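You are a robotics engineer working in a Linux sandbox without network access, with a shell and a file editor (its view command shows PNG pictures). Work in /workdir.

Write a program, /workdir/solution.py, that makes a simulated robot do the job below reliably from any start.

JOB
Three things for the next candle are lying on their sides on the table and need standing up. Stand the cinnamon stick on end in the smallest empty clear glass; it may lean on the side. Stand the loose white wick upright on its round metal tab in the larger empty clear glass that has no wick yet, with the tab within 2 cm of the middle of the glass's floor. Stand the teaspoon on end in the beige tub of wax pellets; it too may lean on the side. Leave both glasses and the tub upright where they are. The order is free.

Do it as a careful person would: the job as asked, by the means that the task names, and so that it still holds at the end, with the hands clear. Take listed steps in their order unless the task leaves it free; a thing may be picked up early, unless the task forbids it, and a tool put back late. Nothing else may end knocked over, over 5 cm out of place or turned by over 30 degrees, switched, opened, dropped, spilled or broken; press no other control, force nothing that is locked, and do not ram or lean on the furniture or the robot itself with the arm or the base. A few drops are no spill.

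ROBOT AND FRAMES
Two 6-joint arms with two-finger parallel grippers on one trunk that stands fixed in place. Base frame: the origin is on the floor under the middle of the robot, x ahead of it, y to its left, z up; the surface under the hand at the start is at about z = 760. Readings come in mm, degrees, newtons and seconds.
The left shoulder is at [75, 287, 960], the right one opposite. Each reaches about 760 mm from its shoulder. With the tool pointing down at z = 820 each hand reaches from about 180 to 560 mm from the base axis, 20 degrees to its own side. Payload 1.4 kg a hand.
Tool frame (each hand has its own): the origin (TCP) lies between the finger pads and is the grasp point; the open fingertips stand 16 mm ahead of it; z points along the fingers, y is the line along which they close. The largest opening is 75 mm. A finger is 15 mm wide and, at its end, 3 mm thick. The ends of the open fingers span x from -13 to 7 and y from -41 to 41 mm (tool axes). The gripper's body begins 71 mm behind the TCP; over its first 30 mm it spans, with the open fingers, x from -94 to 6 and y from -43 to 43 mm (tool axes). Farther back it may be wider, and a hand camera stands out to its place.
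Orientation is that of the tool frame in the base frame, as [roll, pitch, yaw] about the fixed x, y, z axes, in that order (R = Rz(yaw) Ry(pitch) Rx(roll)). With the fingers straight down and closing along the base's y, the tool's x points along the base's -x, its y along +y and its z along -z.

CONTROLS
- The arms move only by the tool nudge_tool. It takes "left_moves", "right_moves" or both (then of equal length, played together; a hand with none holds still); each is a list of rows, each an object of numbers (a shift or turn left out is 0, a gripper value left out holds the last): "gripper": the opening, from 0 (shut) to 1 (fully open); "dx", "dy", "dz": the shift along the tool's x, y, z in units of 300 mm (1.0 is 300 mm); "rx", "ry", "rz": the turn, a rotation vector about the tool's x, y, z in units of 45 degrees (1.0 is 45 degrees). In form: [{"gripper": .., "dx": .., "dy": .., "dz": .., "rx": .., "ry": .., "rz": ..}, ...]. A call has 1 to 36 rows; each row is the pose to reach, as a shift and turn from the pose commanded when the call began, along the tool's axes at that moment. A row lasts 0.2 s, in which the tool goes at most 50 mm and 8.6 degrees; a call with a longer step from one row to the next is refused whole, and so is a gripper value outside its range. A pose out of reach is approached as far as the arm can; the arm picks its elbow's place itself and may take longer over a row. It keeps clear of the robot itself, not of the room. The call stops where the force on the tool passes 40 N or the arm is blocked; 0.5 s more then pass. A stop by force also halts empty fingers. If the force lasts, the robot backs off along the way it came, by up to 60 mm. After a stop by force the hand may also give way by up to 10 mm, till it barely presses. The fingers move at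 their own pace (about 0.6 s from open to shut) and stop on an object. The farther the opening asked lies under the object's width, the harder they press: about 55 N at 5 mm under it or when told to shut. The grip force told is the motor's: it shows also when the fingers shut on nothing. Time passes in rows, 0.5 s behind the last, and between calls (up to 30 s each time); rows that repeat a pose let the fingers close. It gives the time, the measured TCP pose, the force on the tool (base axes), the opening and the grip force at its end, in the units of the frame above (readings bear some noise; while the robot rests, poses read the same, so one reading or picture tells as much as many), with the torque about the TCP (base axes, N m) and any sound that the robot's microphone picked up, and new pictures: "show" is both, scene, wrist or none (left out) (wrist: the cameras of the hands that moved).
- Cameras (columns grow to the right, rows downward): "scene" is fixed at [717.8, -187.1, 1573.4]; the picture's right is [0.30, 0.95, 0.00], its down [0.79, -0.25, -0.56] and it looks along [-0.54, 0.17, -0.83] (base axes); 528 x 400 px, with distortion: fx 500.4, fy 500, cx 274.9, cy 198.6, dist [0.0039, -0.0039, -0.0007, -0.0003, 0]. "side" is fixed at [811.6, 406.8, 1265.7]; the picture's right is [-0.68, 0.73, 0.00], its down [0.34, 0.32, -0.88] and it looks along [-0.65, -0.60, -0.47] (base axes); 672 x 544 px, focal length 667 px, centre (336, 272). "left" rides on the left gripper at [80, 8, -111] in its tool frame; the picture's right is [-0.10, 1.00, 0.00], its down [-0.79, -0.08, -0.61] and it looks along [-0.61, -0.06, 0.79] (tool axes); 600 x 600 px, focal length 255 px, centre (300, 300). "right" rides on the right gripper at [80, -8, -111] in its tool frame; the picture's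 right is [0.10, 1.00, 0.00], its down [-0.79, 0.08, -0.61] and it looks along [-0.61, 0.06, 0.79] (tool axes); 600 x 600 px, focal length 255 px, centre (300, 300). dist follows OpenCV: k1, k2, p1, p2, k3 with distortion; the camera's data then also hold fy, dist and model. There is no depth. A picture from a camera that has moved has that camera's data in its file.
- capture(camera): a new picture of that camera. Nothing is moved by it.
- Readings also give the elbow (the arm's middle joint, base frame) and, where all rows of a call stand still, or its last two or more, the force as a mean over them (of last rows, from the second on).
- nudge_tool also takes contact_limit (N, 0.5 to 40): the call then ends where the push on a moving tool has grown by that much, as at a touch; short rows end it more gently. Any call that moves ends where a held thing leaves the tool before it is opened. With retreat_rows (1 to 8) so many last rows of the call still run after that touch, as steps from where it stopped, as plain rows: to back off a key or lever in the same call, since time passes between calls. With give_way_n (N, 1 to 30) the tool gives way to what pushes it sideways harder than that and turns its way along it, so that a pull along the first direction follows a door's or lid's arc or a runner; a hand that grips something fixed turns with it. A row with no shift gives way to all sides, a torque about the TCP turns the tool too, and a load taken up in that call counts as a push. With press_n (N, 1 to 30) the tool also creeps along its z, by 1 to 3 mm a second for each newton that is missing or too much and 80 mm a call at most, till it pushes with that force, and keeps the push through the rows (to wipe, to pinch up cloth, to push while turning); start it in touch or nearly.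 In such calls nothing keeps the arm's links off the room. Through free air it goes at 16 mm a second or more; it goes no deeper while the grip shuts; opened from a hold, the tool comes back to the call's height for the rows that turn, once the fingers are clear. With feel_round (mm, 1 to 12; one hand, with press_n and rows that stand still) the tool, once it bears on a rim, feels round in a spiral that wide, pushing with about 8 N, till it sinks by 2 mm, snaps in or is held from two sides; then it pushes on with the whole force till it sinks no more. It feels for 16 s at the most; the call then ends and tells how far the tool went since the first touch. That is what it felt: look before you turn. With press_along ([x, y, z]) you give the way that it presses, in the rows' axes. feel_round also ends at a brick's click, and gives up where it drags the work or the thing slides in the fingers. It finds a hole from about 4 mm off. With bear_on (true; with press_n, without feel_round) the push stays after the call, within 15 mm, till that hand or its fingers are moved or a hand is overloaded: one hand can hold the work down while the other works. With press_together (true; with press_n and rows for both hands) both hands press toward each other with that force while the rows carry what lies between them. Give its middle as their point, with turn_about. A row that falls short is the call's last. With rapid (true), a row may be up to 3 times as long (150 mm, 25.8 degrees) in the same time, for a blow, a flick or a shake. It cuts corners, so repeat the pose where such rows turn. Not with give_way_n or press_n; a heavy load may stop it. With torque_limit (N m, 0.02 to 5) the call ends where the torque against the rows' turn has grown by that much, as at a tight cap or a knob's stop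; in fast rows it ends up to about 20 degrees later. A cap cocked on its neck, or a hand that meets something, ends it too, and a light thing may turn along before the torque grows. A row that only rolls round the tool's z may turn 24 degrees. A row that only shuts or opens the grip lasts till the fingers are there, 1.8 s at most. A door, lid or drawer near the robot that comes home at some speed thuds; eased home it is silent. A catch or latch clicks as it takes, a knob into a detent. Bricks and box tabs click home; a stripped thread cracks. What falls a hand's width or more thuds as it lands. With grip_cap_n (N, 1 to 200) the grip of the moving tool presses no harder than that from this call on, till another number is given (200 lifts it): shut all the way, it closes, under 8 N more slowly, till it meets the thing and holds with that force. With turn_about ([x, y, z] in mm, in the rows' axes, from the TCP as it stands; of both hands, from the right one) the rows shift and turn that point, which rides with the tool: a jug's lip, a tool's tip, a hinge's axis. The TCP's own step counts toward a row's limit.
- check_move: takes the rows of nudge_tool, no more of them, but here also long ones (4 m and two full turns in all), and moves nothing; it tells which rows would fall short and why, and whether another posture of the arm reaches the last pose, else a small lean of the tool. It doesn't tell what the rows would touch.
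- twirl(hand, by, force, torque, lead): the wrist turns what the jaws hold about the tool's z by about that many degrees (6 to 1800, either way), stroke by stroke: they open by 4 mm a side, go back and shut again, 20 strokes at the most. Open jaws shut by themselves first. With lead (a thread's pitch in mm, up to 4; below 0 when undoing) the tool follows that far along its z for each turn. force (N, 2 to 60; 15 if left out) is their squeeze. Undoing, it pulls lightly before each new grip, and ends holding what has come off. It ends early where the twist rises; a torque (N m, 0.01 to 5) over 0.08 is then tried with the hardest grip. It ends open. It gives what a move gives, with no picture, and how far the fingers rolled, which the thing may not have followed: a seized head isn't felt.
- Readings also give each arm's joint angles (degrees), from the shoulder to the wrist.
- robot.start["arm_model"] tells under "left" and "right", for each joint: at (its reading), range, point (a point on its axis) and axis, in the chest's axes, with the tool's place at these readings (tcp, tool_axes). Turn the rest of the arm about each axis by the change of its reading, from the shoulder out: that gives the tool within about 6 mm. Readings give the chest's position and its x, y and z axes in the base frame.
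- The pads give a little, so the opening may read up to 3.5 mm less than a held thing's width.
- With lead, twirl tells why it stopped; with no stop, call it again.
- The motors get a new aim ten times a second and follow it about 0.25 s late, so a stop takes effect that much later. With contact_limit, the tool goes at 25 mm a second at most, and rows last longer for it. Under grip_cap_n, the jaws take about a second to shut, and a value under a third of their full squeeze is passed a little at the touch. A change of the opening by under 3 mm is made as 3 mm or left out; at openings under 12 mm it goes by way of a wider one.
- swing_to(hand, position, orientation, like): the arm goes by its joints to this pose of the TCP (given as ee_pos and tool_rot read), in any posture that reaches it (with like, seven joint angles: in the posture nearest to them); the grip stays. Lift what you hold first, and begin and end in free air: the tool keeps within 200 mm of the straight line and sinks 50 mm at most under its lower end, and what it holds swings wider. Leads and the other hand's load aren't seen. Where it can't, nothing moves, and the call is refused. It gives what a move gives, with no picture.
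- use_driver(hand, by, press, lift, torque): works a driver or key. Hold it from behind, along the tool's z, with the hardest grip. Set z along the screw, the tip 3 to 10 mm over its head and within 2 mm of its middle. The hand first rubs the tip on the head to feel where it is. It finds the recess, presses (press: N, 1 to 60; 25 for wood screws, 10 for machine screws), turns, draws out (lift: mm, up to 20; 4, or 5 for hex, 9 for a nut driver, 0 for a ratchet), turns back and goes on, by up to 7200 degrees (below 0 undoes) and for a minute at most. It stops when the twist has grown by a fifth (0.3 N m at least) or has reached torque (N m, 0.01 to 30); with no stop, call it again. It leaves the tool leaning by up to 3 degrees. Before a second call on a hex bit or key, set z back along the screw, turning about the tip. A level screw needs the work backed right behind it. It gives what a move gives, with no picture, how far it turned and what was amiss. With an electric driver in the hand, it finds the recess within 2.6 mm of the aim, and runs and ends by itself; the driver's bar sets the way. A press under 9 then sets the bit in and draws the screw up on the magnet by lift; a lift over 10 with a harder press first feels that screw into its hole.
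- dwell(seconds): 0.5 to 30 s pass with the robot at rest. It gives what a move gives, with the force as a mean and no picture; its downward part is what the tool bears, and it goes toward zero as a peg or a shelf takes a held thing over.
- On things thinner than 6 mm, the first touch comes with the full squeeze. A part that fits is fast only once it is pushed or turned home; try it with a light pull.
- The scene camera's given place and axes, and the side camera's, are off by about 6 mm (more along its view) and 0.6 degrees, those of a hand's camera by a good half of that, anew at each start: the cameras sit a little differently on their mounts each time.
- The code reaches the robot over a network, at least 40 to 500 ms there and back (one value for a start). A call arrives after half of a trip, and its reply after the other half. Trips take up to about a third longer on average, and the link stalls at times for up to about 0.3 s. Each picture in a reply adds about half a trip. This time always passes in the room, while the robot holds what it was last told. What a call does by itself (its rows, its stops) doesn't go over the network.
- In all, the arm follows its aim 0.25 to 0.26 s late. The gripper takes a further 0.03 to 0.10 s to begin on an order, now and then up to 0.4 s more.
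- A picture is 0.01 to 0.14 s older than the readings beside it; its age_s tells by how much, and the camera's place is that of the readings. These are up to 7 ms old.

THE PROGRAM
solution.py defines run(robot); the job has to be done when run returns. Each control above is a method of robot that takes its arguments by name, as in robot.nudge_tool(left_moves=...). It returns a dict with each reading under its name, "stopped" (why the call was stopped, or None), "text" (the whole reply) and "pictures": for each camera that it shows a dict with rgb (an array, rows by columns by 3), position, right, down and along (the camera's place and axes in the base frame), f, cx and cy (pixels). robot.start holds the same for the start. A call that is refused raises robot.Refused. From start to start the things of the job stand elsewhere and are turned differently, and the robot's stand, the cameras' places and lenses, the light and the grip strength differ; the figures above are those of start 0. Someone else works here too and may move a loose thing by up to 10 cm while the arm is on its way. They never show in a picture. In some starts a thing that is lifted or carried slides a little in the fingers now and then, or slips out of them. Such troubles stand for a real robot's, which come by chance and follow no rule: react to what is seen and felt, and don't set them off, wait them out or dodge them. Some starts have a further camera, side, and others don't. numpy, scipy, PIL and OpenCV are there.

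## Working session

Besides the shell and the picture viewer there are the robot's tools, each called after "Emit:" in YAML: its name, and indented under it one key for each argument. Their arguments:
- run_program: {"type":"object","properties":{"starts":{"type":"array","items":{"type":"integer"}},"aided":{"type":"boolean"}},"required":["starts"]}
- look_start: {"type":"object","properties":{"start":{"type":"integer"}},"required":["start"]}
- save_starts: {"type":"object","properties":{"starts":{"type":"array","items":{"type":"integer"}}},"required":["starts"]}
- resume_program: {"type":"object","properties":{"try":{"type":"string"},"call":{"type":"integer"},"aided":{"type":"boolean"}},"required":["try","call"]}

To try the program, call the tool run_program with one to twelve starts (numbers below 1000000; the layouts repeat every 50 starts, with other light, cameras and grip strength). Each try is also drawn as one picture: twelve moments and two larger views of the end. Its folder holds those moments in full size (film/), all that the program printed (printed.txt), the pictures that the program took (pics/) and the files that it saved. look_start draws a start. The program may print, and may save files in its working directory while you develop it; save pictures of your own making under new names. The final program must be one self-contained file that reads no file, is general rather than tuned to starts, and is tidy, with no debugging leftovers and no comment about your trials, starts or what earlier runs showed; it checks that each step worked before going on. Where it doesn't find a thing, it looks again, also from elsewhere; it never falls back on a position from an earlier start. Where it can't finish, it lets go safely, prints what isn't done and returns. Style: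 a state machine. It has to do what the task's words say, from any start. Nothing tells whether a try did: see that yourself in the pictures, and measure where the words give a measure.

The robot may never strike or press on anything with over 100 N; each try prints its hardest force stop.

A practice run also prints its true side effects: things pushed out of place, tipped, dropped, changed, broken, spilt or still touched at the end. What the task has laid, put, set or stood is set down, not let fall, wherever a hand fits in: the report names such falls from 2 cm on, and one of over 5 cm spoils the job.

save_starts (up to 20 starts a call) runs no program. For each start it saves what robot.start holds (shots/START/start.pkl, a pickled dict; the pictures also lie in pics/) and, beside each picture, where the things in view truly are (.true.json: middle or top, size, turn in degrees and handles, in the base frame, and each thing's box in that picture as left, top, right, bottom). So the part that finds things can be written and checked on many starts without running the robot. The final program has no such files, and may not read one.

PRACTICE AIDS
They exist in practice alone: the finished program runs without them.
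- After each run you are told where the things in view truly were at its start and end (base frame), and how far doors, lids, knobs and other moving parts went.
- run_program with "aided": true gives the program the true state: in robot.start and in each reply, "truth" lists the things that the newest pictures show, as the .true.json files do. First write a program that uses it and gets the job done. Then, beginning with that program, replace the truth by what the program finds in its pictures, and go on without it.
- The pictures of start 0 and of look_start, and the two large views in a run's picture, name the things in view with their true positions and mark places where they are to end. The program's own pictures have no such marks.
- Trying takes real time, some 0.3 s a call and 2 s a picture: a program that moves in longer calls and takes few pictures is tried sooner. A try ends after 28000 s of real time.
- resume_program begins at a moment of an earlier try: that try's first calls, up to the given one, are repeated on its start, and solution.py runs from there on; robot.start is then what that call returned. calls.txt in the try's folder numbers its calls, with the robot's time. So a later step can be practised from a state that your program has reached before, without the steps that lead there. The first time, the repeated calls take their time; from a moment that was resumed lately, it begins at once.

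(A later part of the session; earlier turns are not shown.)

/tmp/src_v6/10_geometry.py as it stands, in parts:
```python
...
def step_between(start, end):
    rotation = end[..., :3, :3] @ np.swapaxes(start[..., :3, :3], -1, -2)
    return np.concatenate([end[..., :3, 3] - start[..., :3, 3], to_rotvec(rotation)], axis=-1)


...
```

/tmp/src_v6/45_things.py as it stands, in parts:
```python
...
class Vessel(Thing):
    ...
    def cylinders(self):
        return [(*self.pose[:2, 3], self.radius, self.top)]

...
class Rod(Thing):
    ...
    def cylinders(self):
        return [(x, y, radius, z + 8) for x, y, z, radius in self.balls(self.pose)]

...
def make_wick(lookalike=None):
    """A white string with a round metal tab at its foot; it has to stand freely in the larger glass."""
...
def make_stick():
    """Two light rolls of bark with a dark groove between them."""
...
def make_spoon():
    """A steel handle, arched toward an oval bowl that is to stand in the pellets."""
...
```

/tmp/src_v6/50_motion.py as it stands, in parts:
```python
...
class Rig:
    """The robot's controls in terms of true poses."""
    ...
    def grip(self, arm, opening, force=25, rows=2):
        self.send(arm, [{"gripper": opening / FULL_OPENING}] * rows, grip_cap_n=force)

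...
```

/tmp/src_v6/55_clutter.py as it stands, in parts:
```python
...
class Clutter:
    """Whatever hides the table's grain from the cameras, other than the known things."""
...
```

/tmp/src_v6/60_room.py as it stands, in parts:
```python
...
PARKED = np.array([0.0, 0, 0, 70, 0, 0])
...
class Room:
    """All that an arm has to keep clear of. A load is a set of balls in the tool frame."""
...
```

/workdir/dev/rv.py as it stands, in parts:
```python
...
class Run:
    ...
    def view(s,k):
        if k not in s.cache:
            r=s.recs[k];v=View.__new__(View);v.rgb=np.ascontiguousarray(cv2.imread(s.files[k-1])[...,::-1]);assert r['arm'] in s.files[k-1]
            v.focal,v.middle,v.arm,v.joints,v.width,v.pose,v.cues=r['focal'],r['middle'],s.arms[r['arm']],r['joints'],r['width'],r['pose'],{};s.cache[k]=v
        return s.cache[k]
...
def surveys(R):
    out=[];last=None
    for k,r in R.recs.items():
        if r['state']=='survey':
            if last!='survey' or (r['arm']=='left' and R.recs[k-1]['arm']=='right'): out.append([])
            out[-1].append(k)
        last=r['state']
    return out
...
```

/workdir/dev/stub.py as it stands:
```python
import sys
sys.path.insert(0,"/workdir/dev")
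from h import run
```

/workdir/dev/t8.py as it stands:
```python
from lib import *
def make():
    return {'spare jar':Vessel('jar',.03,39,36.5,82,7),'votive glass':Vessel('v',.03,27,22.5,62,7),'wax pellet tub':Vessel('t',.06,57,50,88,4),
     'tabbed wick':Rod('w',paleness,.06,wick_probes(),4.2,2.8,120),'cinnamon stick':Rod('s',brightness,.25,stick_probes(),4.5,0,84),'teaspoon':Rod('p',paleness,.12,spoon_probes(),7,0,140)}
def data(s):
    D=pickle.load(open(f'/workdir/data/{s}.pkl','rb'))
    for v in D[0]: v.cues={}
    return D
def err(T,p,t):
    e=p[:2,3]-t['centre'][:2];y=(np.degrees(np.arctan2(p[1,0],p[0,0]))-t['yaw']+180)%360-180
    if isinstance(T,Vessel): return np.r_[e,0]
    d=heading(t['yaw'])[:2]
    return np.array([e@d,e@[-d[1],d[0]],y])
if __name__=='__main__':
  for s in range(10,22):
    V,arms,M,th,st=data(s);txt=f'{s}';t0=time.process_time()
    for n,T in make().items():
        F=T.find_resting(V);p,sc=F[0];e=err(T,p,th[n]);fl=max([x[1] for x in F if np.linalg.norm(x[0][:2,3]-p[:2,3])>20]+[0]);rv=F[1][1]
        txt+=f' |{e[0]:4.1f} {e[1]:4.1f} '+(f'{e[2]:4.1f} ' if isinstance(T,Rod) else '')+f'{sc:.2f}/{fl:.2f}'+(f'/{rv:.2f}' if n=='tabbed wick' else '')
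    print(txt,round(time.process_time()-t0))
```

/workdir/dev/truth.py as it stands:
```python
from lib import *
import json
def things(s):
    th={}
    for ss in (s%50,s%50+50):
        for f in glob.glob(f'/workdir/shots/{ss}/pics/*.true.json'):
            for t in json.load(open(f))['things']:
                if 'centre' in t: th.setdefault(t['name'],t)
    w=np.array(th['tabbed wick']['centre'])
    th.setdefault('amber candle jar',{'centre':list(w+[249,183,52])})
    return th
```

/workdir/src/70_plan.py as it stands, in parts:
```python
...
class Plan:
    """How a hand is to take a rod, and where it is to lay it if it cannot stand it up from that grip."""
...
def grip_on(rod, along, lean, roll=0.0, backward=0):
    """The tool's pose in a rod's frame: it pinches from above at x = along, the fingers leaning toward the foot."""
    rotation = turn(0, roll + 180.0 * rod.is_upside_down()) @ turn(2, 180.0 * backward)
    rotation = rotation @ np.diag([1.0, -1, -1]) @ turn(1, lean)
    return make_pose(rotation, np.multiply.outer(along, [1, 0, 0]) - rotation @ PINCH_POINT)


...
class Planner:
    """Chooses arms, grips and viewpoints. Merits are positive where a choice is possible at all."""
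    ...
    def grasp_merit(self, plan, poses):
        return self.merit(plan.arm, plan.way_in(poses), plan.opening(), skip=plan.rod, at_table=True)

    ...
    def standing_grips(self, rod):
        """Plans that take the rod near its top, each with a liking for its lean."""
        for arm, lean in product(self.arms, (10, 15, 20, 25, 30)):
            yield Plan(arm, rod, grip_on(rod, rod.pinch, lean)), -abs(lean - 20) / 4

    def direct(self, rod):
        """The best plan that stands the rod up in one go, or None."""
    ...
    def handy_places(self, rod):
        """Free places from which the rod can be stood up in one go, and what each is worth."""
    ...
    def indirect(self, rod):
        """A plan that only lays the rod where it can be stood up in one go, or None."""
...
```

```bash
cd /workdir; diff <(cat /tmp/src_v5/*.py) <(cat src/*.py) | cut -c1-190 | head -230
```

```text
118c118,119
< ERROR_SPREAD = np.array([1.0, 1.0, 1.0, 3.0, 2.0, 2.0] + [0.05, 0.1, 0.3, 0.4] + [20.0] * 3 + [1.0, 1.0, 0.1] + [2.5] * 3 + [0.25] * 3)
---
> ERROR_SPREAD = np.array([1.0, 1.0, 1.0, 3.0, 2.0, 2.0] + [0.05, 0.1, 0.3, 0.4]
>                         + [20.0] * 3 + [1.0, 1.0, 0.1] + [2.5] * 3 + [0.25] * 3)
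301c302
<         """Adds the cue that shows a thing before any background: the change since a picture from nearly the same place."""
---
>         """Adds a cue that holds before any background: the change since a picture from nearly the same place."""
561a563
>         probes = self.look.pairs[..., :3] + self.look.pairs[..., 3:] * [0, 1, 0]
564c566
<             pairs = transform(self.resting(90.0, 90.0, yaw), self.look.pairs[..., :3] + self.look.pairs[..., 3:] * [0, 1, 0])
---
>             pairs = transform(self.resting(90.0, 90.0, yaw), probes)
594a597,598
>         self.depth = height - floor
>         rings = (height, rim_radius - 1.2, 3.7), (height, rim_radius - 1.2, -4.3), (2, foot_radius - 2, 5)
597c601
<             for level, radius, step in (height, rim_radius - 1.2, 3.7), (height, rim_radius - 1.2, -4.3), (2, foot_radius - 2, 5):
---
>             for level, radius, step in rings:
678c682,683
<                 likeness -= 0.4 * (other.gaps(poses[:, :3, 3]) < 6) * (np.abs(poses[:, :3, 0] @ other.pose[:3, 0]) > 0.95)
---
>                 parallel = np.abs(poses[:, :3, 0] @ other.pose[:3, 0]) > 0.95
>                 likeness -= 0.4 * parallel * (other.gaps(poses[:, :3, 3]) < 6)
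700c705,706
<         steps = np.random.default_rng(0).normal(size=(4000, 6)) * [along, 0, 4, 0, 10, 0] * np.linspace(0, 1.5, 4000)[:, None]
---
>         steps = np.random.default_rng(0).normal(size=(4000, 6)) * [along, 0, 4, 0, 10, 0]
>         steps *= np.linspace(0, 1.5, 4000)[:, None]
711c717,718
<         feet = heading(generator.uniform(0, 360, count)) * (vessel.radius - self.radii[-1]) * generator.uniform(size=(count, 1))
---
>         feet = heading(generator.uniform(0, 360, count)) * (vessel.radius - self.radii[-1])
>         feet *= generator.uniform(size=(count, 1))
713,714c720,721
<         at_rim = heading(generator.uniform(0, 360, count)) * (vessel.radius - self.radii[2]) + (vessel.top - vessel.floor) * UP
<         axes = at_rim - feet
---
>         at_rim = heading(generator.uniform(0, 360, count)) * (vessel.radius - self.radii[2])
>         axes = at_rim + vessel.depth * UP - feet
776c783,784
<     rim = [((47 + 20 * x, 11.5 * y, 2, 0), (47 + 27 * x, 18 * y, 2, 0)) for x, y, _ in heading(np.linspace(-150, 150, 15))]
---
>     rim = [((47 + 20 * x, 11.5 * y, 2, 0), (47 + 27 * x, 18 * y, 2, 0))
>            for x, y, _ in heading(np.linspace(-150, 150, 15))]
780c788,789
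<                radii=(6, 6, 6, 15, 10), width=8, pinch=41, vessel=Vessel("tub", 0.06, 57, 50, 88, 4, filling=58), flat=True)
---
>                radii=(6, 6, 6, 15, 10), width=8, pinch=41, flat=True,
>                vessel=Vessel("tub", 0.06, 57, 50, 88, 4, filling=58))
835c844,845
<             self.follow(arm, [displaced(arm.reading, 0.7 * miss / max(1, np.abs(miss[:3]).max() / 30, np.abs(miss[3:]).max() / 5))])
---
>             excess = max(1, np.abs(miss[:3]).max() / 30, np.abs(miss[3:]).max() / 5)
>             self.follow(arm, [displaced(arm.reading, 0.7 * miss / excess)])
838c848
<         """Sinks in small steps till something bears the tool, as is expected near a pose; gives the height over that pose."""
---
>         """Sinks in small steps till something bears the tool, as expected near a pose; gives the height over it."""
893c903,904
<         table = cv2.fillConvexPoly(np.zeros(bare.shape, np.uint8), cv2.convexHull(cv2.findNonZero(bare.astype(np.uint8))), 1)
---
>         outline = cv2.convexHull(cv2.findNonZero(bare.astype(np.uint8)))
>         table = cv2.fillConvexPoly(np.zeros(bare.shape, np.uint8), outline, 1)
906c917,918
<                 votes.append(cv2.remap(sight, cells[..., ::-1].astype(np.float32), None, cv2.INTER_NEAREST, borderValue=np.nan))
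---
>                 cells = cells[..., ::-1].astype(np.float32)
>                 votes.append(cv2.remap(sight, cells, None, cv2.INTER_NEAREST, borderValue=np.nan))
913c925,927
<         self.field = ndimage.distance_transform_edt(~solid, sampling=5.0) - 2.5 if standing else np.full(solid.shape, 200.0)
---
>         self.field = np.full(solid.shape, 200.0)
>         if standing:
>             self.field = ndimage.distance_transform_edt(~solid, sampling=5.0) - 2.5
924c938,939
<             details.append(detail / (np.sqrt(blurred(detail**2, 2.5)) + 0.004) * view.nearness(points).astype(np.float32))
---
>             detail /= np.sqrt(blurred(detail**2, 2.5)) + 0.004
>             details.append(detail * view.nearness(points).astype(np.float32))
978,979c993,995
<         thin = cKDTree(middles[~thick]).query(points)[0] - 10
<         return np.minimum(thin, (np.linalg.norm(points[..., None, :] - middles[thick], axis=-1) - radii[thick]).min(axis=-1))
---
>         to_corners = cKDTree(middles[~thick]).query(points)[0] - 10
>         to_balls = np.linalg.norm(points[..., None, :] - middles[thick], axis=-1) - radii[thick]
>         return np.minimum(to_corners, to_balls.min(axis=-1))
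982c998
<         """How far the arm keeps from the things, the table, the robot's stand and the other arm, as it is or in other postures."""
---
>         """How far the arm keeps from things, table, stand and the other arm, as that is or in the postures others."""
988c1004,1005
<         gaps += [self.gaps_to(other, middles, posture) - 15 for posture in ([other.joints] if others is None else others)]
---
>         for posture in [other.joints] if others is None else others:
>             gaps.append(self.gaps_to(other, middles, posture) - 15)
1005c1022,1023
<         detours = np.linalg.norm(vias - start, axis=1) + np.linalg.norm(vias - goal, axis=1) + arm.forward(vias)[:, 2, 3] / 3
---
>         detours = np.linalg.norm(vias - start, axis=1) + np.linalg.norm(vias - goal, axis=1)
>         detours += arm.forward(vias)[:, 2, 3] / 3
1054c1072
<         """The tool's poses for standing the rod up: waiting beside the vessel, over it, at the release and backed off."""
---
>         """The tool's poses for standing the rod up: beside the vessel, over it, at the release and backed off."""
1056c1074
<         hover = shifted(release, (self.rod.vessel.top - self.rod.vessel.floor + 28) * UP)
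---
>         hover = shifted(release, (self.rod.vessel.depth + 28) * UP)
1061,1062c1079,1081
<     """The tool's pose in a rod's frame: it pinches from above at x = along, with the fingers leaning toward the foot."""
<     rotation = turn(0, roll + 180.0 * rod.is_upside_down()) @ turn(2, 180.0 * backward) @ np.diag([1.0, -1, -1]) @ turn(1, lean)
---
>     """The tool's pose in a rod's frame: it pinches from above at x = along, the fingers leaning toward the foot."""
>     rotation = turn(0, roll + 180.0 * rod.is_upside_down()) @ turn(2, 180.0 * backward)
>     rotation = rotation @ np.diag([1.0, -1, -1]) @ turn(1, lean)
1128c1147,1148
<             if self.room.route(plan.arm, lifted, waiting, opening=rod.width, load=rod.balls(hold), skip=rod, others=[PARKED]):
---
>             bulk = {"opening": rod.width, "load": rod.balls(hold), "skip": rod}
>             if self.room.route(plan.arm, lifted, waiting, others=[PARKED], **bulk):
1136,1137c1156,1157
<         around = transform(places, [[x, y, 0] for x in np.linspace(-0.5, 0.5, 5) * (rod.length + 50) for y in (-35, 35)])
<         places = places[self.room.clutter.is_bare(around).all(axis=1)]
---
>         around = list(product(np.linspace(-0.5, 0.5, 5) * (rod.length + 50), (-35, 35), [0]))
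>         places = places[self.room.clutter.is_bare(transform(places, around)).all(axis=1)]
1138a1159,1160
>         if not len(places):
>             raise Mishap(f"the table has no room for the {rod.name}")
1152c1174,1175
<                 worth = np.maximum(worth, np.where(merit > 5, np.minimum(merit, release_merit + 5) + liking - effort, -np.inf))
---
>                 total = np.minimum(merit, release_merit + 5) + liking - effort
>                 worth = np.maximum(worth, np.where(merit > 5, total, -np.inf))
1158a1182,1184
>         if not len(places):
>             return None
>         rolls = (0.0,) if rod.flat else (-18.0, 0, 18)
1160c1186
<             (-0.35, -0.25, -0.15, -0.05, 0.05), np.arange(-30.0, 30, 6), (0.0,) if rod.flat else (-18.0, 0, 18), (0, 1)))
---
>             (-0.35, -0.25, -0.15, -0.05, 0.05), np.arange(-30.0, 30, 6), rolls, (0, 1)))
1185c1211
<         """Postures, best first, in which the arm's camera sees into a rod's vessel, at right angles to a direction if it can."""
---
>         """Postures, best first, from which the camera sees into a rod's vessel, ideally square to a direction."""
1199c1225,1226
<         hidden = np.min([self.room.gaps(rays, rod, rod.vessel)] + [self.room.gaps_to(other, rays, each) for each in others], axis=(0, 2))
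---
>         ray_gaps = [self.room.gaps(rays, rod, rod.vessel)] + [self.room.gaps_to(other, rays, each) for each in others]
>         openness = np.min(ray_gaps, axis=(0, 2))
1201c1228
<         worth = worth[reached] + np.minimum(hidden, 30) / 8 + np.minimum(gaps, 40) / 8 + self.whim(len(gaps)) / 2
---
>         worth = worth[reached] + np.minimum(openness, 30) / 8 + np.minimum(gaps, 40) / 8 + self.whim(len(gaps)) / 2
1233c1260
<             except (Mishap, self.rig.robot.Refused) as mishap:
---
>             except (Mishap, self.rig.robot.Refused, ValueError, cv2.error) as mishap:
1285c1312
<         """Finds a rod on the table or, by pictures that show what has changed, in a vessel; there it takes more to convince."""
---
>         """Finds a rod on the table or, if the pictures that tell a change show it more clearly there, in a vessel."""
1305c1332
<         """Takes the arm's camera to where it sees into a rod's vessel; gives the picture, or None if it cannot get there."""
---
>         """Takes the arm's camera to where it sees into a rod's vessel; gives the picture, or None if it cannot."""
1343c1370,1371
<         compared = [view.compare_with(self.first_views[place]) for place, view in pictures.items() if place in self.first_views]
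---
>         compared = [view.compare_with(self.first_views[place])
>                     for place, view in pictures.items() if place in self.first_views]
1347c1375,1376
<         self.room.clutter = Clutter(views, [part for thing in self.room.things if thing.seen for part in thing.cylinders()])
---
>         known = [part for thing in self.room.things if thing.seen for part in thing.cylinders()]
>         self.room.clutter = Clutter(views, known)
1438c1467
<         """Brings the other hand's camera to watch from the side; if it cannot make out the vessel, it first looks from above."""
---
>         """Posts the other hand's camera at the side; if that cannot make out the vessel, it also looks from above."""
1469c1498
<         for height in (vessel.top - vessel.floor - 5, vessel.filling + 14):
---
>         for height in (vessel.depth - 5, vessel.filling + 14):
1498a1528
>         first_sight = rod.vessel.pose[:3, 3] - self.before.pose[:3, 3]
1500c1530
<             view = self.view_into(arm, rod, rod.vessel.pose[:3, 3] - self.before.pose[:3, 3], [self.rig.other(arm).joints])
---
>             view = self.view_into(arm, rod, first_sight, [self.rig.other(arm).joints])
```

```bash
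cd /workdir; cp solution.py dev/solution_tidy.py; cp dev/stub.py solution.py
```

```text
(no output)
```

Emit:
run_program:
  starts: [6,9,56,59]
  aided: true

```text
start 6: the program ran to its end; ended at 815 s after 465 calls; force stops 0; side effects: none; picture: runs/029_start6/film.png
truly, at the start (base frame, mm): cinnamon stick middle [287.0, 113.0, 765.0], turned -175.0 degrees; votive glass top [447.0, 72.0, 767.0], turned 7.0 degrees; tabbed wick middle [310.0, 10.0, 765.0], turned -90.0 degrees; middle of the spare jar's floor top [539.0, -82.0, 767.0], turned 107.0 degrees; teaspoon middle [248.0, 217.0, 767.0], turned 168.0 degrees; wax pellet tub middle [430.0, 210.0, 804.0], turned -90.0 degrees; rosewood chopstick middle [552.0, 216.0, 843.0], turned 77.0 degrees; votive glass middle [447.0, 72.0, 791.0], turned 7.0 degrees; rose petal middle [479.0, 304.0, 763.0], turned 8.0 degrees; rose petal middle [512.0, 299.0, 763.0], turned 11.0 degrees; amber candle jar middle [559.0, 193.0, 817.0], turned -90.0 degrees; spare jar middle [539.0, -82.0, 801.0], turned 107.0 degrees; rose petal middle [537.0, 298.0, 763.0], turned -57.0 degrees; rose bud middle [601.0, 275.0, 765.0], turned -79.0 degrees; rose bud middle [606.0, 285.0, 766.0], turned 105.0 degrees; rose bud middle [621.0, 279.0, 767.0], turned 12.0 degrees
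truly, at the end (base frame, mm): cinnamon stick middle [454.0, 69.0, 809.0], turned -40.0 degrees; votive glass top [448.0, 72.0, 767.0], turned 7.0 degrees; tabbed wick middle [540.0, -85.0, 827.0], turned 1.0 degrees; middle of the spare jar's floor top [539.0, -82.0, 767.0], turned 107.0 degrees; teaspoon middle [438.0, 208.0, 839.0], turned 119.0 degrees; wax pellet tub middle [430.0, 210.0, 804.0], turned -90.0 degrees; rosewood chopstick middle [552.0, 216.0, 843.0], turned 77.0 degrees; rose petal middle [479.0, 304.0, 763.0], turned 8.0 degrees; amber candle jar middle [559.0, 193.0, 817.0], turned -90.0 degrees; votive glass middle [448.0, 72.0, 791.0], turned 7.0 degrees; spare jar middle [539.0, -82.0, 801.0], turned 107.0 degrees; dark chopstick middle [741.0, 238.0, 851.0], turned 45.0 degrees; bamboo stirrer middle [712.0, 414.0, 838.0], turned 78.0 degrees; clear candle jar middle [727.0, 230.0, 821.0], turned -90.0 degrees; oil bottle middle [713.0, 420.0, 790.0], turned -102.0 degrees
Trouble: injected
Trouble: injected
Done: standing the cinnamon stick in the small glass.
Done: standing the wick in the larger glass.
Done: standing the teaspoon in the tub.

start 9: the program ran to its end; ended at 1508 s after 686 calls; force stops 0; side effects: none; picture: runs/029_start9/film.png
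truly, at the start (base frame, mm): cinnamon stick middle [314.0, 9.0, 765.0], turned 93.0 degrees; votive glass top [477.0, 5.0, 767.0], turned -125.0 degrees; tabbed wick middle [360.0, -40.0, 765.0], turned -90.0 degrees; middle of the spare jar's floor top [638.0, -176.0, 767.0], turned -108.0 degrees; teaspoon middle [280.0, 150.0, 767.0], turned 17.0 degrees; wax pellet tub middle [480.0, 160.0, 804.0], turned -90.0 degrees; votive glass middle [477.0, 5.0, 791.0], turned -125.0 degrees; rosewood chopstick middle [602.0, 166.0, 843.0], turned 77.0 degrees; rose petal middle [529.0, 254.0, 763.0], turned 8.0 degrees; rose petal middle [544.0, 268.0, 763.0], turned 6.0 degrees; rose petal middle [562.0, 249.0, 763.0], turned 11.0 degrees; amber candle jar middle [609.0, 143.0, 817.0], turned -90.0 degrees; right table drawer middle [442.0, 100.0, 648.0], slid to 0.0 (shut 0.0, open 320.0); rose petal middle [587.0, 248.0, 763.0], turned -57.0 degrees; spare jar middle [638.0, -176.0, 801.0], turned -108.0 degrees; rose bud middle [651.0, 224.0, 765.0], turned -79.0 degrees
truly, at the end (base frame, mm): cinnamon stick middle [483.0, 3.0, 809.0], turned -50.0 degrees; votive glass top [477.0, 5.0, 767.0], turned -125.0 degrees; tabbed wick middle [640.0, -176.0, 827.0], turned 39.0 degrees; middle of the spare jar's floor top [638.0, -176.0, 767.0], turned -108.0 degrees; teaspoon middle [487.0, 159.0, 841.0], turned 101.0 degrees; wax tub top [480.0, 160.0, 764.0], turned -90.0 degrees; wax pellet tub middle [480.0, 160.0, 804.0], turned -90.0 degrees; rose petal middle [529.0, 254.0, 763.0], turned 8.0 degrees; rose petal middle [544.0, 268.0, 763.0], turned 6.0 degrees; rosewood chopstick middle [602.0, 166.0, 843.0], turned 77.0 degrees; rose petal middle [562.0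, 249.0, 763.0], turned 11.0 degrees; rose petal middle [587.0, 248.0, 763.0], turned -57.0 degrees; rose petal middle [624.0, 341.0, 763.0], turned -102.0 degrees; spare jar middle [638.0, -176.0, 801.0], turned -108.0 degrees; amber candle jar middle [609.0, 143.0, 817.0], turned -90.0 degrees; star anise middle [644.0, 359.0, 765.0], turned -102.0 degrees
truly, parts that move: right table drawer slides from 0 (shut) to 320 (open) mm: 0 at the start, 0 to 0 on the way, 0 at the end
Trouble: injected
Trouble: the left arm stopped in row 13 (left hand): the held thing left the tool; the commanded pose is now the measured one
Trouble: the left arm stopped in row 7 (left hand): the held thing left the tool; the commanded pose is now the measured one
Trouble: injected
Done: standing the cinnamon stick in the small glass.
Done: standing the wick in the larger glass.
Done: standing the teaspoon in the tub.

start 56: the program ran to its end; ended at 1110 s after 456 calls; force stops 0; side effects: none; picture: runs/029_start56/film.png
truly, at the start (base frame, mm): cinnamon stick middle [287.0, 113.0, 765.0], turned -175.0 degrees; votive glass top [447.0, 72.0, 767.0], turned 7.0 degrees; tabbed wick middle [310.0, 10.0, 765.0], turned -90.0 degrees; middle of the spare jar's floor top [539.0, -82.0, 767.0], turned 107.0 degrees; teaspoon middle [248.0, 217.0, 767.0], turned 168.0 degrees; wax pellet tub middle [430.0, 210.0, 804.0], turned -90.0 degrees; rosewood chopstick middle [552.0, 216.0, 843.0], turned 77.0 degrees; rose petal middle [479.0, 304.0, 763.0], turned 8.0 degrees; votive glass middle [447.0, 72.0, 791.0], turned 7.0 degrees; rose petal middle [494.0, 318.0, 763.0], turned 6.0 degrees; rose petal middle [512.0, 299.0, 763.0], turned 11.0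 degrees; rose petal middle [521.0, 305.0, 763.0], turned -80.0 degrees; amber candle jar middle [559.0, 193.0, 817.0], turned -90.0 degrees; rose petal middle [537.0, 298.0, 763.0], turned -57.0 degrees; spare jar middle [539.0, -82.0, 801.0], turned 107.0 degrees; rose bud middle [601.0, 275.0, 765.0], turned -79.0 degrees
truly, at the end (base frame, mm): cinnamon stick middle [451.0, 68.0, 809.0], turned -108.0 degrees; votive glass top [447.0, 72.0, 767.0], turned 7.0 degrees; tabbed wick middle [542.0, -84.0, 827.0], turned -30.0 degrees; middle of the spare jar's floor top [539.0, -82.0, 767.0], turned 107.0 degrees; teaspoon middle [278.0, 212.0, 767.0], turned 159.0 degrees; wax tub top [430.0, 210.0, 764.0], turned -90.0 degrees; wax pellet tub middle [430.0, 210.0, 804.0], turned -90.0 degrees; rosewood chopstick middle [552.0, 216.0, 843.0], turned 77.0 degrees; rose petal middle [479.0, 304.0, 763.0], turned 8.0 degrees; rose petal middle [494.0, 318.0, 763.0], turned 6.0 degrees; rose petal middle [507.0, 314.0, 762.0], turned -170.0 degrees; rose petal middle [512.0, 299.0, 763.0], turned 11.0 degrees; rose petal middle [515.0, 291.0, 763.0], turned -119.0 degrees; rose petal middle [521.0, 305.0, 763.0], turned -80.0 degrees; rose petal middle [537.0, 298.0, 763.0], turned -57.0 degrees; amber candle jar middle [559.0, 193.0, 817.0], turned -90.0 degrees
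Trouble: the left arm stopped in row 4 (left hand): the held thing left the tool; the commanded pose is now the measured one
Done: standing the cinnamon stick in the small glass.
Done: standing the wick in the larger glass.
NOT DONE: standing the teaspoon in the tub.

start 59: the program ran to its end; ended at 815 s after 451 calls; force stops 0; side effects: none; picture: runs/029_start59/film.png
truly, at the start (base frame, mm): cinnamon stick middle [314.0, 9.0, 765.0], turned 93.0 degrees; votive glass top [477.0, 5.0, 767.0], turned -125.0 degrees; tabbed wick middle [360.0, -40.0, 765.0], turned -90.0 degrees; middle of the spare jar's floor top [638.0, -176.0, 767.0], turned -108.0 degrees; teaspoon middle [280.0, 150.0, 767.0], turned 17.0 degrees; votive glass middle [477.0, 5.0, 791.0], turned -125.0 degrees; wax pellet tub middle [480.0, 160.0, 804.0], turned -90.0 degrees; rosewood chopstick middle [602.0, 166.0, 843.0], turned 77.0 degrees; spare jar middle [638.0, -176.0, 801.0], turned -108.0 degrees; rose petal middle [529.0, 254.0, 763.0], turned 8.0 degrees; rose petal middle [544.0, 268.0, 763.0], turned 6.0 degrees; amber candle jar middle [609.0, 143.0, 817.0], turned -90.0 degrees; rose petal middle [565.0, 241.0, 763.0], turned -119.0 degrees; rose petal middle [562.0, 249.0, 763.0], turned 11.0 degrees
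truly, at the end (base frame, mm): cinnamon stick middle [477.0, 2.0, 809.0], turned 50.0 degrees; votive glass top [477.0, 5.0, 767.0], turned -125.0 degrees; tabbed wick middle [642.0, -179.0, 827.0], turned 38.0 degrees; middle of the spare jar's floor top [638.0, -176.0, 767.0], turned -108.0 degrees; teaspoon middle [485.0, 158.0, 838.0], turned 91.0 degrees; wax tub top [480.0, 160.0, 764.0], turned -90.0 degrees; wax pellet tub middle [480.0, 160.0, 804.0], turned -90.0 degrees; rose petal middle [529.0, 254.0, 763.0], turned 8.0 degrees; rose petal middle [544.0, 268.0, 763.0], turned 6.0 degrees; rosewood chopstick middle [602.0, 166.0, 843.0], turned 77.0 degrees; rose petal middle [562.0, 249.0, 763.0], turned 11.0 degrees; rose petal middle [565.0, 241.0, 763.0], turned -119.0 degrees; spare jar middle [638.0, -176.0, 801.0], turned -108.0 degrees; amber candle jar middle [609.0, 143.0, 817.0], turned -90.0 degrees; rose petal middle [621.0, 207.0, 762.0], turned 7.0 degrees; star anise middle [654.0, 343.0, 768.0], turned -59.0 degrees
Trouble: injected
Trouble: injected
Done: standing the cinnamon stick in the small glass.
Done: standing the wick in the larger glass.
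Done: standing the teaspoon in the tub.
```

```bash
cd /workdir; grep -v "pic[0-9]" runs/029_start56/log.txt | grep -v "mem " | cut -c1-170 | awk '/teaspoon left|teaspoon right/{f=1} f' | head -120
```

```text
435s c203 r12m approach teaspoon left lean 18 bearing 0.0 lay [280.0 220.0]
   teaspoon 1.02 [246.8 217.7 767.0] err[-1.4 0.5 0.0] tilt 90.0 yaw 167 | true 0 168.0 [760.0, 774.0]
   teaspoon 1.05 [248.3 217.2 767.0] err[0.1 -0.1 0.0] tilt 90.0 yaw 167 | true 0 168.0 [760.0, 774.0]
460s c210 r12m level 
   touch 11.3 [21.1 20.7 17.8 14.8 13.5 12.0 11.9 11.6 11.3 11.6] miss [1.2 -0.7]
   teaspoon 1.05 [247.4 217.4 767.0] err[0.2 0.1 0.0] tilt 90.0 yaw 167 | true 0 168.0 [760.0, 774.0]
487s c228 r13m grasp 
   touch -0.6 [7.9 4.6 3.5 0.3 0.1 -0.0 -0.6 -0.4] miss [-1.5 1.1]
   in hand [-12.9 1.7 7.3] hold [-8.9 0.0 8.4] w 4.9 t 507.0 z 802.0 tilt 4
508s c241 r13m lay 
   !!SLID [-45.7 3.1 41.6] hold [-8.9 0.0 8.4] w 0.0 t 509.7 z 767.0 tilt 0
   MISHAP the left arm stopped in row 4 (left hand): the held thing left the tool; the commanded pose is now the measured one
510s c242 r13m recover 
513s c243 r13m survey 
   small gl 0.53 [447.7 71.3 760.0] err[0.5 -0.9]
   larger g 0.44 [540.8 -83.2 760.0] err[1.6 -1.4]
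   tub 0.49 [430.7 208.9 760.0] err[0.5 -1.4]
   inside 0.42 n16 err[113.9 -32.1 75.4] tilt 35.1 yaw 3 | true 0 159.0 [760.0, 774.0]
   teaspoon 0.75 [277.4 212.4 767.0] err[-0.9 0.1 0.0] tilt 90.0 yaw 158 | true 0 159.0 [760.0, 774.0]
   inside 0.68 n16 err[0.9 -0.4 0.7] tilt 0.4 yaw 73 | true 0 -30.0 [767.0, 887.0]
   inside 0.35 n16 err[-111.5 309.2 -14.1] tilt 36.6 yaw 43 | true 0 -30.0 [767.0, 887.0]
   wick 0.60 [543.1 -84.2 827.7] err[0.9 -0.4 0.7] tilt 0.4 yaw 73 | true 0 -30.0 [767.0, 887.0]
595s c280 r16m choose 
595s c280 r16m survey 
   small gl 0.54 [447.4 71.2 760.0] err[0.2 -1.0]
   larger g 0.46 [540.4 -82.9 760.0] err[1.2 -1.2]
   tub 0.46 [430.6 208.7 760.0] err[0.3 -1.5]
   teaspoon 0.74 [276.6 212.4 767.0] err[-1.6 0.1 0.0] tilt 90.0 yaw 159 | true 0 159.0 [760.0, 774.0]
704s c316 r19m choose 
704s c316 r19m survey 
   small gl 0.53 [447.7 71.4 760.0] err[0.5 -0.9]
   larger g 0.44 [540.3 -82.9 760.0] err[1.1 -1.2]
   tub 0.49 [430.7 208.9 760.0] err[0.4 -1.4]
   inside 0.40 n16 err[120.9 -18.7 60.1] tilt 35.8 yaw 21 | true 0 159.0 [760.0, 774.0]
   teaspoon 0.75 [276.4 212.3 767.0] err[-1.8 0.0 0.0] tilt 90.0 yaw 158 | true 0 159.0 [760.0, 774.0]
   inside 0.73 n16 err[0.9 -0.2 0.5] tilt 0.2 yaw 9 | true 0 -30.0 [767.0, 887.0]
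   inside 0.37 n16 err[-92.6 275.5 27.6] tilt 28.8 yaw -126 | true 0 -30.0 [767.0, 887.0]
   wick 0.65 [543.1 -83.9 827.5] err[0.9 -0.2 0.5] tilt 0.2 yaw 9 | true 0 -30.0 [767.0, 887.0]
804s c352 r22m choose 
804s c352 r22m survey 
   small gl 0.47 [448.0 71.5 760.0] err[0.8 -0.7]
   larger g 0.39 [540.5 -83.1 760.0] err[1.2 -1.3]
   tub 0.43 [430.5 209.2 760.0] err[0.3 -1.1]
   teaspoon 0.76 [277.0 212.4 767.0] err[-1.3 0.1 0.0] tilt 90.0 yaw 159 | true 0 159.0 [760.0, 774.0]
903s c384 r24m choose 
903s c384 r24m survey 
   small gl 0.52 [447.6 71.4 760.0] err[0.4 -0.9]
   larger g 0.43 [540.6 -83.1 760.0] err[1.4 -1.3]
   tub 0.49 [430.8 208.9 760.0] err[0.5 -1.4]
   inside 0.36 n16 err[143.9 0.8 74.5] tilt 13.0 yaw 2 | true 0 159.0 [760.0, 774.0]
   teaspoon 0.75 [276.8 212.5 767.0] err[-1.5 0.2 0.0] tilt 90.0 yaw 158 | true 0 159.0 [760.0, 774.0]
   inside 0.71 n16 err[0.8 -0.5 1.9] tilt 0.6 yaw 34 | true 0 -30.0 [767.0, 887.0]
   inside 0.36 n16 err[-98.0 287.3 23.4] tilt 18.0 yaw 180 | true 0 -30.0 [767.0, 887.0]
   wick 0.63 [543.0 -84.3 828.9] err[0.8 -0.5 1.9] tilt 0.6 yaw 34 | true 0 -30.0 [767.0, 887.0]
1001s c420 r27m choose 
1001s c420 r27m survey 
   small gl 0.54 [447.7 71.2 760.0] err[0.4 -1.1]
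   larger g 0.45 [540.4 -83.1 760.0] err[1.2 -1.3]
   tub 0.46 [430.7 208.8 760.0] err[0.4 -1.5]
   teaspoon 0.75 [277.6 212.4 767.0] err[-0.6 0.1 0.0] tilt 90.0 yaw 159 | true 0 159.0 [760.0, 774.0]
1110s c456 r30m choose 
1110s c456 r30m survey 
1110s c456 r30m finish 
cpu 320 MB 370
```

View /workdir/runs/029_start56/film.png

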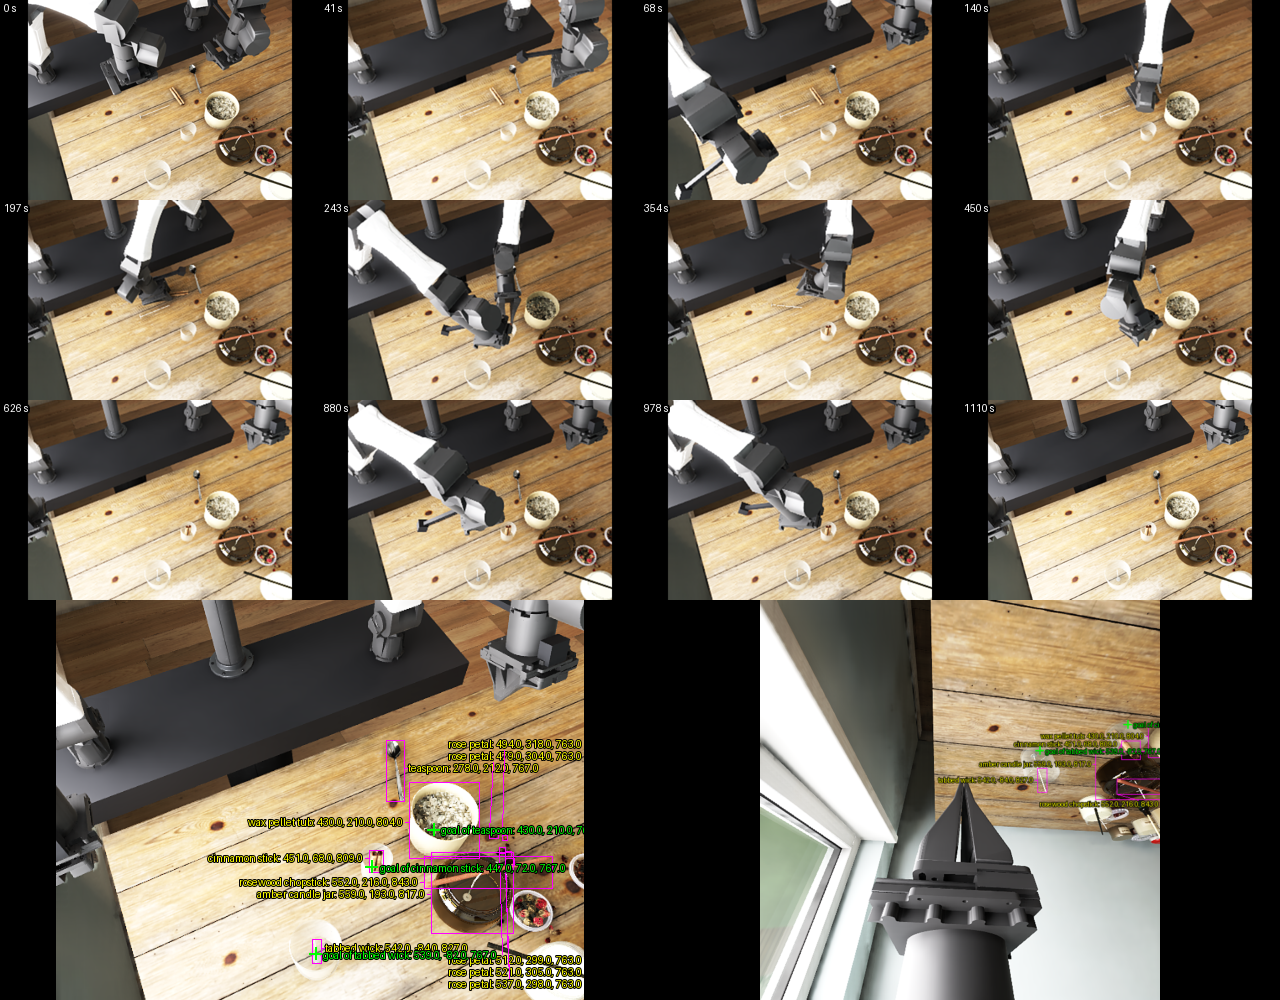

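```bash
cd /workdir; cat dev/t12.py dev/rv.py dev/lib.py; cat dev/t26.py; ls data | head -60
```

```text
from lib import *
from truth import things
from t8 import data
class R: pass
st=pickle.load(open('/workdir/shots/0/start.pkl','rb'));r=R();r.start=st
class FakeClutter:
    def __init__(s,w): s.w=w
    def gaps(s,p): return np.hypot(np.maximum(np.linalg.norm(p[...,:2]-s.w[:2]-[249,183],axis=-1)-85,0),np.maximum(p[...,2]-880,0))
    def is_bare(s,p): return (p[...,0]>s.w[0]-118)&(p[...,1]>s.w[1]-290)
for s in range(int(sys.argv[1]),int(sys.argv[2])):
    th=things(s)
    if 'spare jar' not in th: th['spare jar']={'centre':[660,-100,800]}
    rig=Rig(r)
    for a in rig.arms: a.joints=PARKED.copy()
    rods=[make_spoon(),make_stick(),make_wick()];rods[0].pinch=float(sys.argv[3])-70
    for rod,n,v in zip(rods,('teaspoon','cinnamon stick','tabbed wick'),('wax pellet tub','votive glass','spare jar')):
        rod.pose=rod.resting(*th[n]['centre'][:2],th[n]['yaw']);rod.vessel.pose=rod.vessel.resting(*th[v]['centre'][:2],0)
    room=Room(rig,rods+[x.vessel for x in rods]);room.clutter=FakeClutter(np.array(th['tabbed wick']['centre']));P=Planner(room);txt=f'{s:2d}';t=time.process_time()
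    if len(sys.argv)>4: rods[0].rest=rods[0].rests[1];rods[0].pose=rods[0].resting(*th['teaspoon']['centre'][:2],th['teaspoon']['yaw'])
    for rod in rods[1:]+rods[:1]:
        d=P.direct(rod)
        txt+=' | '
        if d is None:
            p=P.indirect(rod)
            if p is None: txt+='NONE';continue
            e=step_between(rod.pose,p.lay_at);txt+=f'{p.arm.name[0]}({e[0]:4.0f},{e[1]:4.0f},{e[5]:4.0f}) ';rod.pose=p.lay_at;d=P.direct(rod)
            if d is None: txt+='NONE2';continue
        txt+=f"{d.arm.name[0]} {np.degrees(np.arcsin(d.grip[0,2])):.0f}";rod.pose=rod.upright(0)
    print(txt,f'{time.process_time()-t:.0f}s')
"""replay recorded views of a harness run"""
import sys;sys.path.insert(0,'/workdir/dev')
from lib import *
import lib,__main__
NAMES={'wick':'tabbed wick','cinnamon stick':'cinnamon stick','teaspoon':'teaspoon','tub':'wax pellet tub','small glass':'votive glass','larger glass':'spare jar'}
MAKE={'wick':make_wick,'cinnamon stick':make_stick,'teaspoon':make_spoon}
class Run:
    def __init__(s,name):
        s.dir=glob.glob(f'/workdir/runs/{name}')[0];d=pickle.load(open(s.dir+'/dev.pkl','rb'));s.recs={r['k']:r for r in d['views']};s.GI=d['GI'];s.arms={a.name:a for a in d['arms']}
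        s.files=[f for f in sorted(glob.glob(s.dir+'/pics/*.png'),key=lambda f:int(f.split('/')[-1].split('_')[0])) if not f.split('/')[-1].startswith('000')];s.cache={}
    def view(s,k):
        if k not in s.cache:
            r=s.recs[k];v=View.__new__(View);v.rgb=np.ascontiguousarray(cv2.imread(s.files[k-1])[...,::-1]);assert r['arm'] in s.files[k-1]
            v.focal,v.middle,v.arm,v.joints,v.width,v.pose,v.cues=r['focal'],r['middle'],s.arms[r['arm']],r['joints'],r['width'],r['pose'],{};s.cache[k]=v
        return s.cache[k]
    def truth(s,k,name):
        t=s.recs[k]['truth'].get(NAMES[name]);return t and transform(s.GI,t['centre'])
def crop(v,centre,half=70,zoom=4,marks=()):
    c=v.project(np.array(centre,float));M=np.array([[zoom,0,zoom*(half-c[0])],[0,zoom,zoom*(half-c[1])]])
    im=cv2.warpAffine(v.rgb[...,::-1],M,(2*half*zoom,2*half*zoom),flags=cv2.INTER_CUBIC)
    for pts,col in marks:
        for p in v.project(np.atleast_2d(pts)): cv2.circle(im,tuple((M@[*p,1]).round().astype(int).tolist()),1,col,-1)
    return im
def mont(ims,cols,path='/tmp/m.png'):
    ims=list(ims)
    while len(ims)%cols: ims.append(ims[0]*0)
    cv2.imwrite(path,np.vstack([np.hstack(ims[i:i+cols]) for i in range(0,len(ims),cols)]))
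def pairs(R):
    """(k, k_before) of the watcher's pictures"""
    out=[];before=None
    for k,r in R.recs.items():
        if r['state'] in('carry','post_watch'): before=k
        elif r['state'] in('align','lower','release','inspect') and r['arm']!=r['carrier'] and before and np.abs(r['joints']-R.recs[before]['joints']).max()<2: out.append((k,before))
    return out
def surveys(R):
    out=[];last=None
    for k,r in R.recs.items():
        if r['state']=='survey':
            if last!='survey' or (r['arm']=='left' and R.recs[k-1]['arm']=='right'): out.append([])
            out[-1].append(k)
        last=r['state']
    return out
def truth_of(R,ks,name):
    for k in ks:
        t=R.recs[k]['truth'].get(NAMES[name])
        if t: return transform(R.GI,t['centre']),t
    return None,None
import glob,pickle,time,sys
for _f in sorted(glob.glob('/workdir/src/[1-9]*.py')): exec(compile(open(_f).read(),_f,'exec'))
np.set_printoptions(precision=2,suppress=True,linewidth=170)
"""plan for a rod leaning in its vessel"""
from rv import *
R=Run('013_start40');S=surveys(R)
class Rb: pass
rb=Rb();rb.start=pickle.load(open(R.dir+'/dev.pkl','rb'))['start'];rig=Rig(rb);rig.arms=[R.arms['left'],R.arms['right']]
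known=R.recs[S[4][0]]['known'];first=R.recs[S[0][-1]+1]['known']
rods=[make_stick(),make_wick(),make_spoon()];things=rods+[r.vessel for r in rods]
for t in things: t.pose=first[t.name]
room=Room(rig,things);room.clutter=Clutter([R.view(k) for k in S[0]],[c for t in things for c in t.cylinders()])
for t in things: t.pose=known[t.name]
for a in rig.arms: a.joints=PARKED.copy();a.width=0
P=Planner(room);rod=rods[2];print(rod.pose,rod.lies());base=rod.pose;c=np.append(rod.vessel.pose[:2,3],0)
for yaw in range(0,360,45):
    rod.pose=make_pose(turn(2,yaw),c-turn(2,yaw)@c)@base;t=time.process_time()
    d=P.direct(rod);p=d or P.indirect(rod)
    print(yaw,'direct' if d else 'indirect' if p else 'NONE',p and (p.arm.name,transform(p.grip,PINCH_POINT).round(),p.way_in(p.take_at)[2][:3,1:].round(2).T.tolist()),round(time.process_time()-t),flush=True)
10.pkl
11.pkl
12.pkl
13.pkl
14.pkl
15.pkl
16.pkl
17.pkl
18.pkl
19.pkl
20.pkl
21.pkl
```

```bash
cd /workdir; cat > dev/t27.py <<'E'
"""why is there no plan in 029_start56"""
from rv import *
def world(name,survey):
    R=Run(name);S=surveys(R)
    class Rb: pass
    rb=Rb();rb.start=pickle.load(open(R.dir+'/dev.pkl','rb'))['start'];rig=Rig(rb);rig.arms=[R.arms['left'],R.arms['right']]
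    known=R.recs[S[survey][-1]+1]['known']
    rods=[make_stick(),make_wick(),make_spoon()];things=rods+[r.vessel for r in rods]
    for t in things: t.pose=known[t.name];t.seen=True
    room=Room(rig,things);room.clutter=Clutter([R.view(k) for k in S[survey]],[c for t in things for c in t.cylinders()])
    for a in rig.arms: a.joints=PARKED.copy();a.width=0
    return room,rods,Planner(room)
if __name__=='__main__':
    room,rods,P=world('029_start56',1);rod=rods[2];print(rod.pose[:3,3],rod.pose[:3,0])
    for plan,liking in P.standing_grips(rod):
        if plan.arm.name=='left': print('direct',np.degrees(np.arcsin(plan.grip[0,2])).round(),P.grasp_merit(plan,rod.pose[None]))
    t=time.time();places,worth=P.handy_places(rod);print(len(places),time.time()-t)
    st=step_between(rod.pose,places)
    for k in range(0,len(places),max(1,len(places)//12)): print(places[k][:2,3],st[k,5].round(),worth[k].round(1))
    arm=room.rig.arms[0]
    for back in (0,1):
        print('backward',back,'rows along, cols lean',np.arange(-36.,40,6))
        for al in (-0.45,-0.35,-0.25,-0.15,-0.05,0.05,0.15):
            lean=np.arange(-36.,40,6);g=grip_on(rod,al*rod.length+0*lean,lean,0*lean,back+0*lean)
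            print(al,P.grasp_merit(Plan(arm,rod,g),rod.pose[None][:,None])[0].round(0))
    print(P.direct(rod),P.indirect(rod))
E
cd dev; time python t27.py
```

```text
[277.35 212.36 767.  ] [-0.93  0.37  0.  ]
direct 10.0 [-4.8]
direct 15.0 [-4.8]
direct 20.0 [-4.8]
direct 25.0 [-7.02]
direct 30.0 [-0.41]
400 10.503260850906372
[280. 220.] -53.0 12.4
[305. 270.] -83.0 9.2
[330. 295.] 67.0 7.8
[280. 320.] 112.0 6.5
[330.  20.] -23.0 5.3
[330.  20.] -8.0 3.3
[255.  70.] -53.0 1.7
[280. -55.] -53.0 0.6
[255.  45.] -68.0 -0.3
[ 305. -130.] -53.0 -1.0
[ 330. -180.] -8.0 -1.6
[ 355. -155.] -8.0 -2.0
[ 305. -205.] -8.0 -2.5
backward 0 rows along, cols lean [-36. -30. -24. -18. -12.  -6.   0.   6.  12.  18.  24.  30.  36.]
-0.45 [ -5.  -1.  -5.  -5.  -5.  -5.  -5.  -5.  -5.  -5.  -8.  -6. -13.]
-0.35 [-15. -10.  -5.  -5.  -5.  -5.  -5.  -5.  -5.  -5.  -5.  -4. -10.]
-0.25 [-22. -21. -15.  -7.  -5.  -5.  -5.  -5.  -5.  -5.  -5.  -1.  -7.]
-0.15 [-22. -22. -22. -18. -10.  -5.  -5.  -5.  -5.  -5.  -6. -14.  -5.]
-0.05 [-22. -22. -22. -22. -20. -11.  -5.  -5.  -5.  -5.  -5. -14.  -3.]
0.05 [ -2. -22. -22. -22. -22. -21. -11.  -5.  -5.  -5.  -5. -12.  -1.]
0.15 [ -4. -22. -22. -22. -22. -22. -20.  -7.  -5.  -5.  -5.  -7. -17.]
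backward 1 rows along, cols lean [-36. -30. -24. -18. -12.  -6.   0.   6.  12.  18.  24.  30.  36.]
-0.45 [-64. -64. -64. -65. -65. -65. -65. -65. -65. -65. -65. -65. -65.]
-0.35 [-64. -64. -64. -65. -65. -65. -65. -65. -65. -65. -65. -66. -66.]
-0.25 [-64. -64. -65. -65. -65. -65. -65. -65. -65. -65. -66. -66. -66.]
-0.15 [-64. -64. -65. -65. -65. -65. -65. -65. -65. -66. -66. -66. -66.]
-0.05 [-64. -65. -65. -65. -65. -65. -65. -65. -66. -66. -66. -66. -66.]
0.05 [-64. -65. -65. -65. -65. -65. -65. -66. -66. -66. -66. -66. -65.]
0.15 [-64. -65. -65. -65. -65. -65. -65. -66. -66. -66. -65. -65. -89.]
None None
real	0m24.290s
user	0m23.312s
sys	0m0.310s
```

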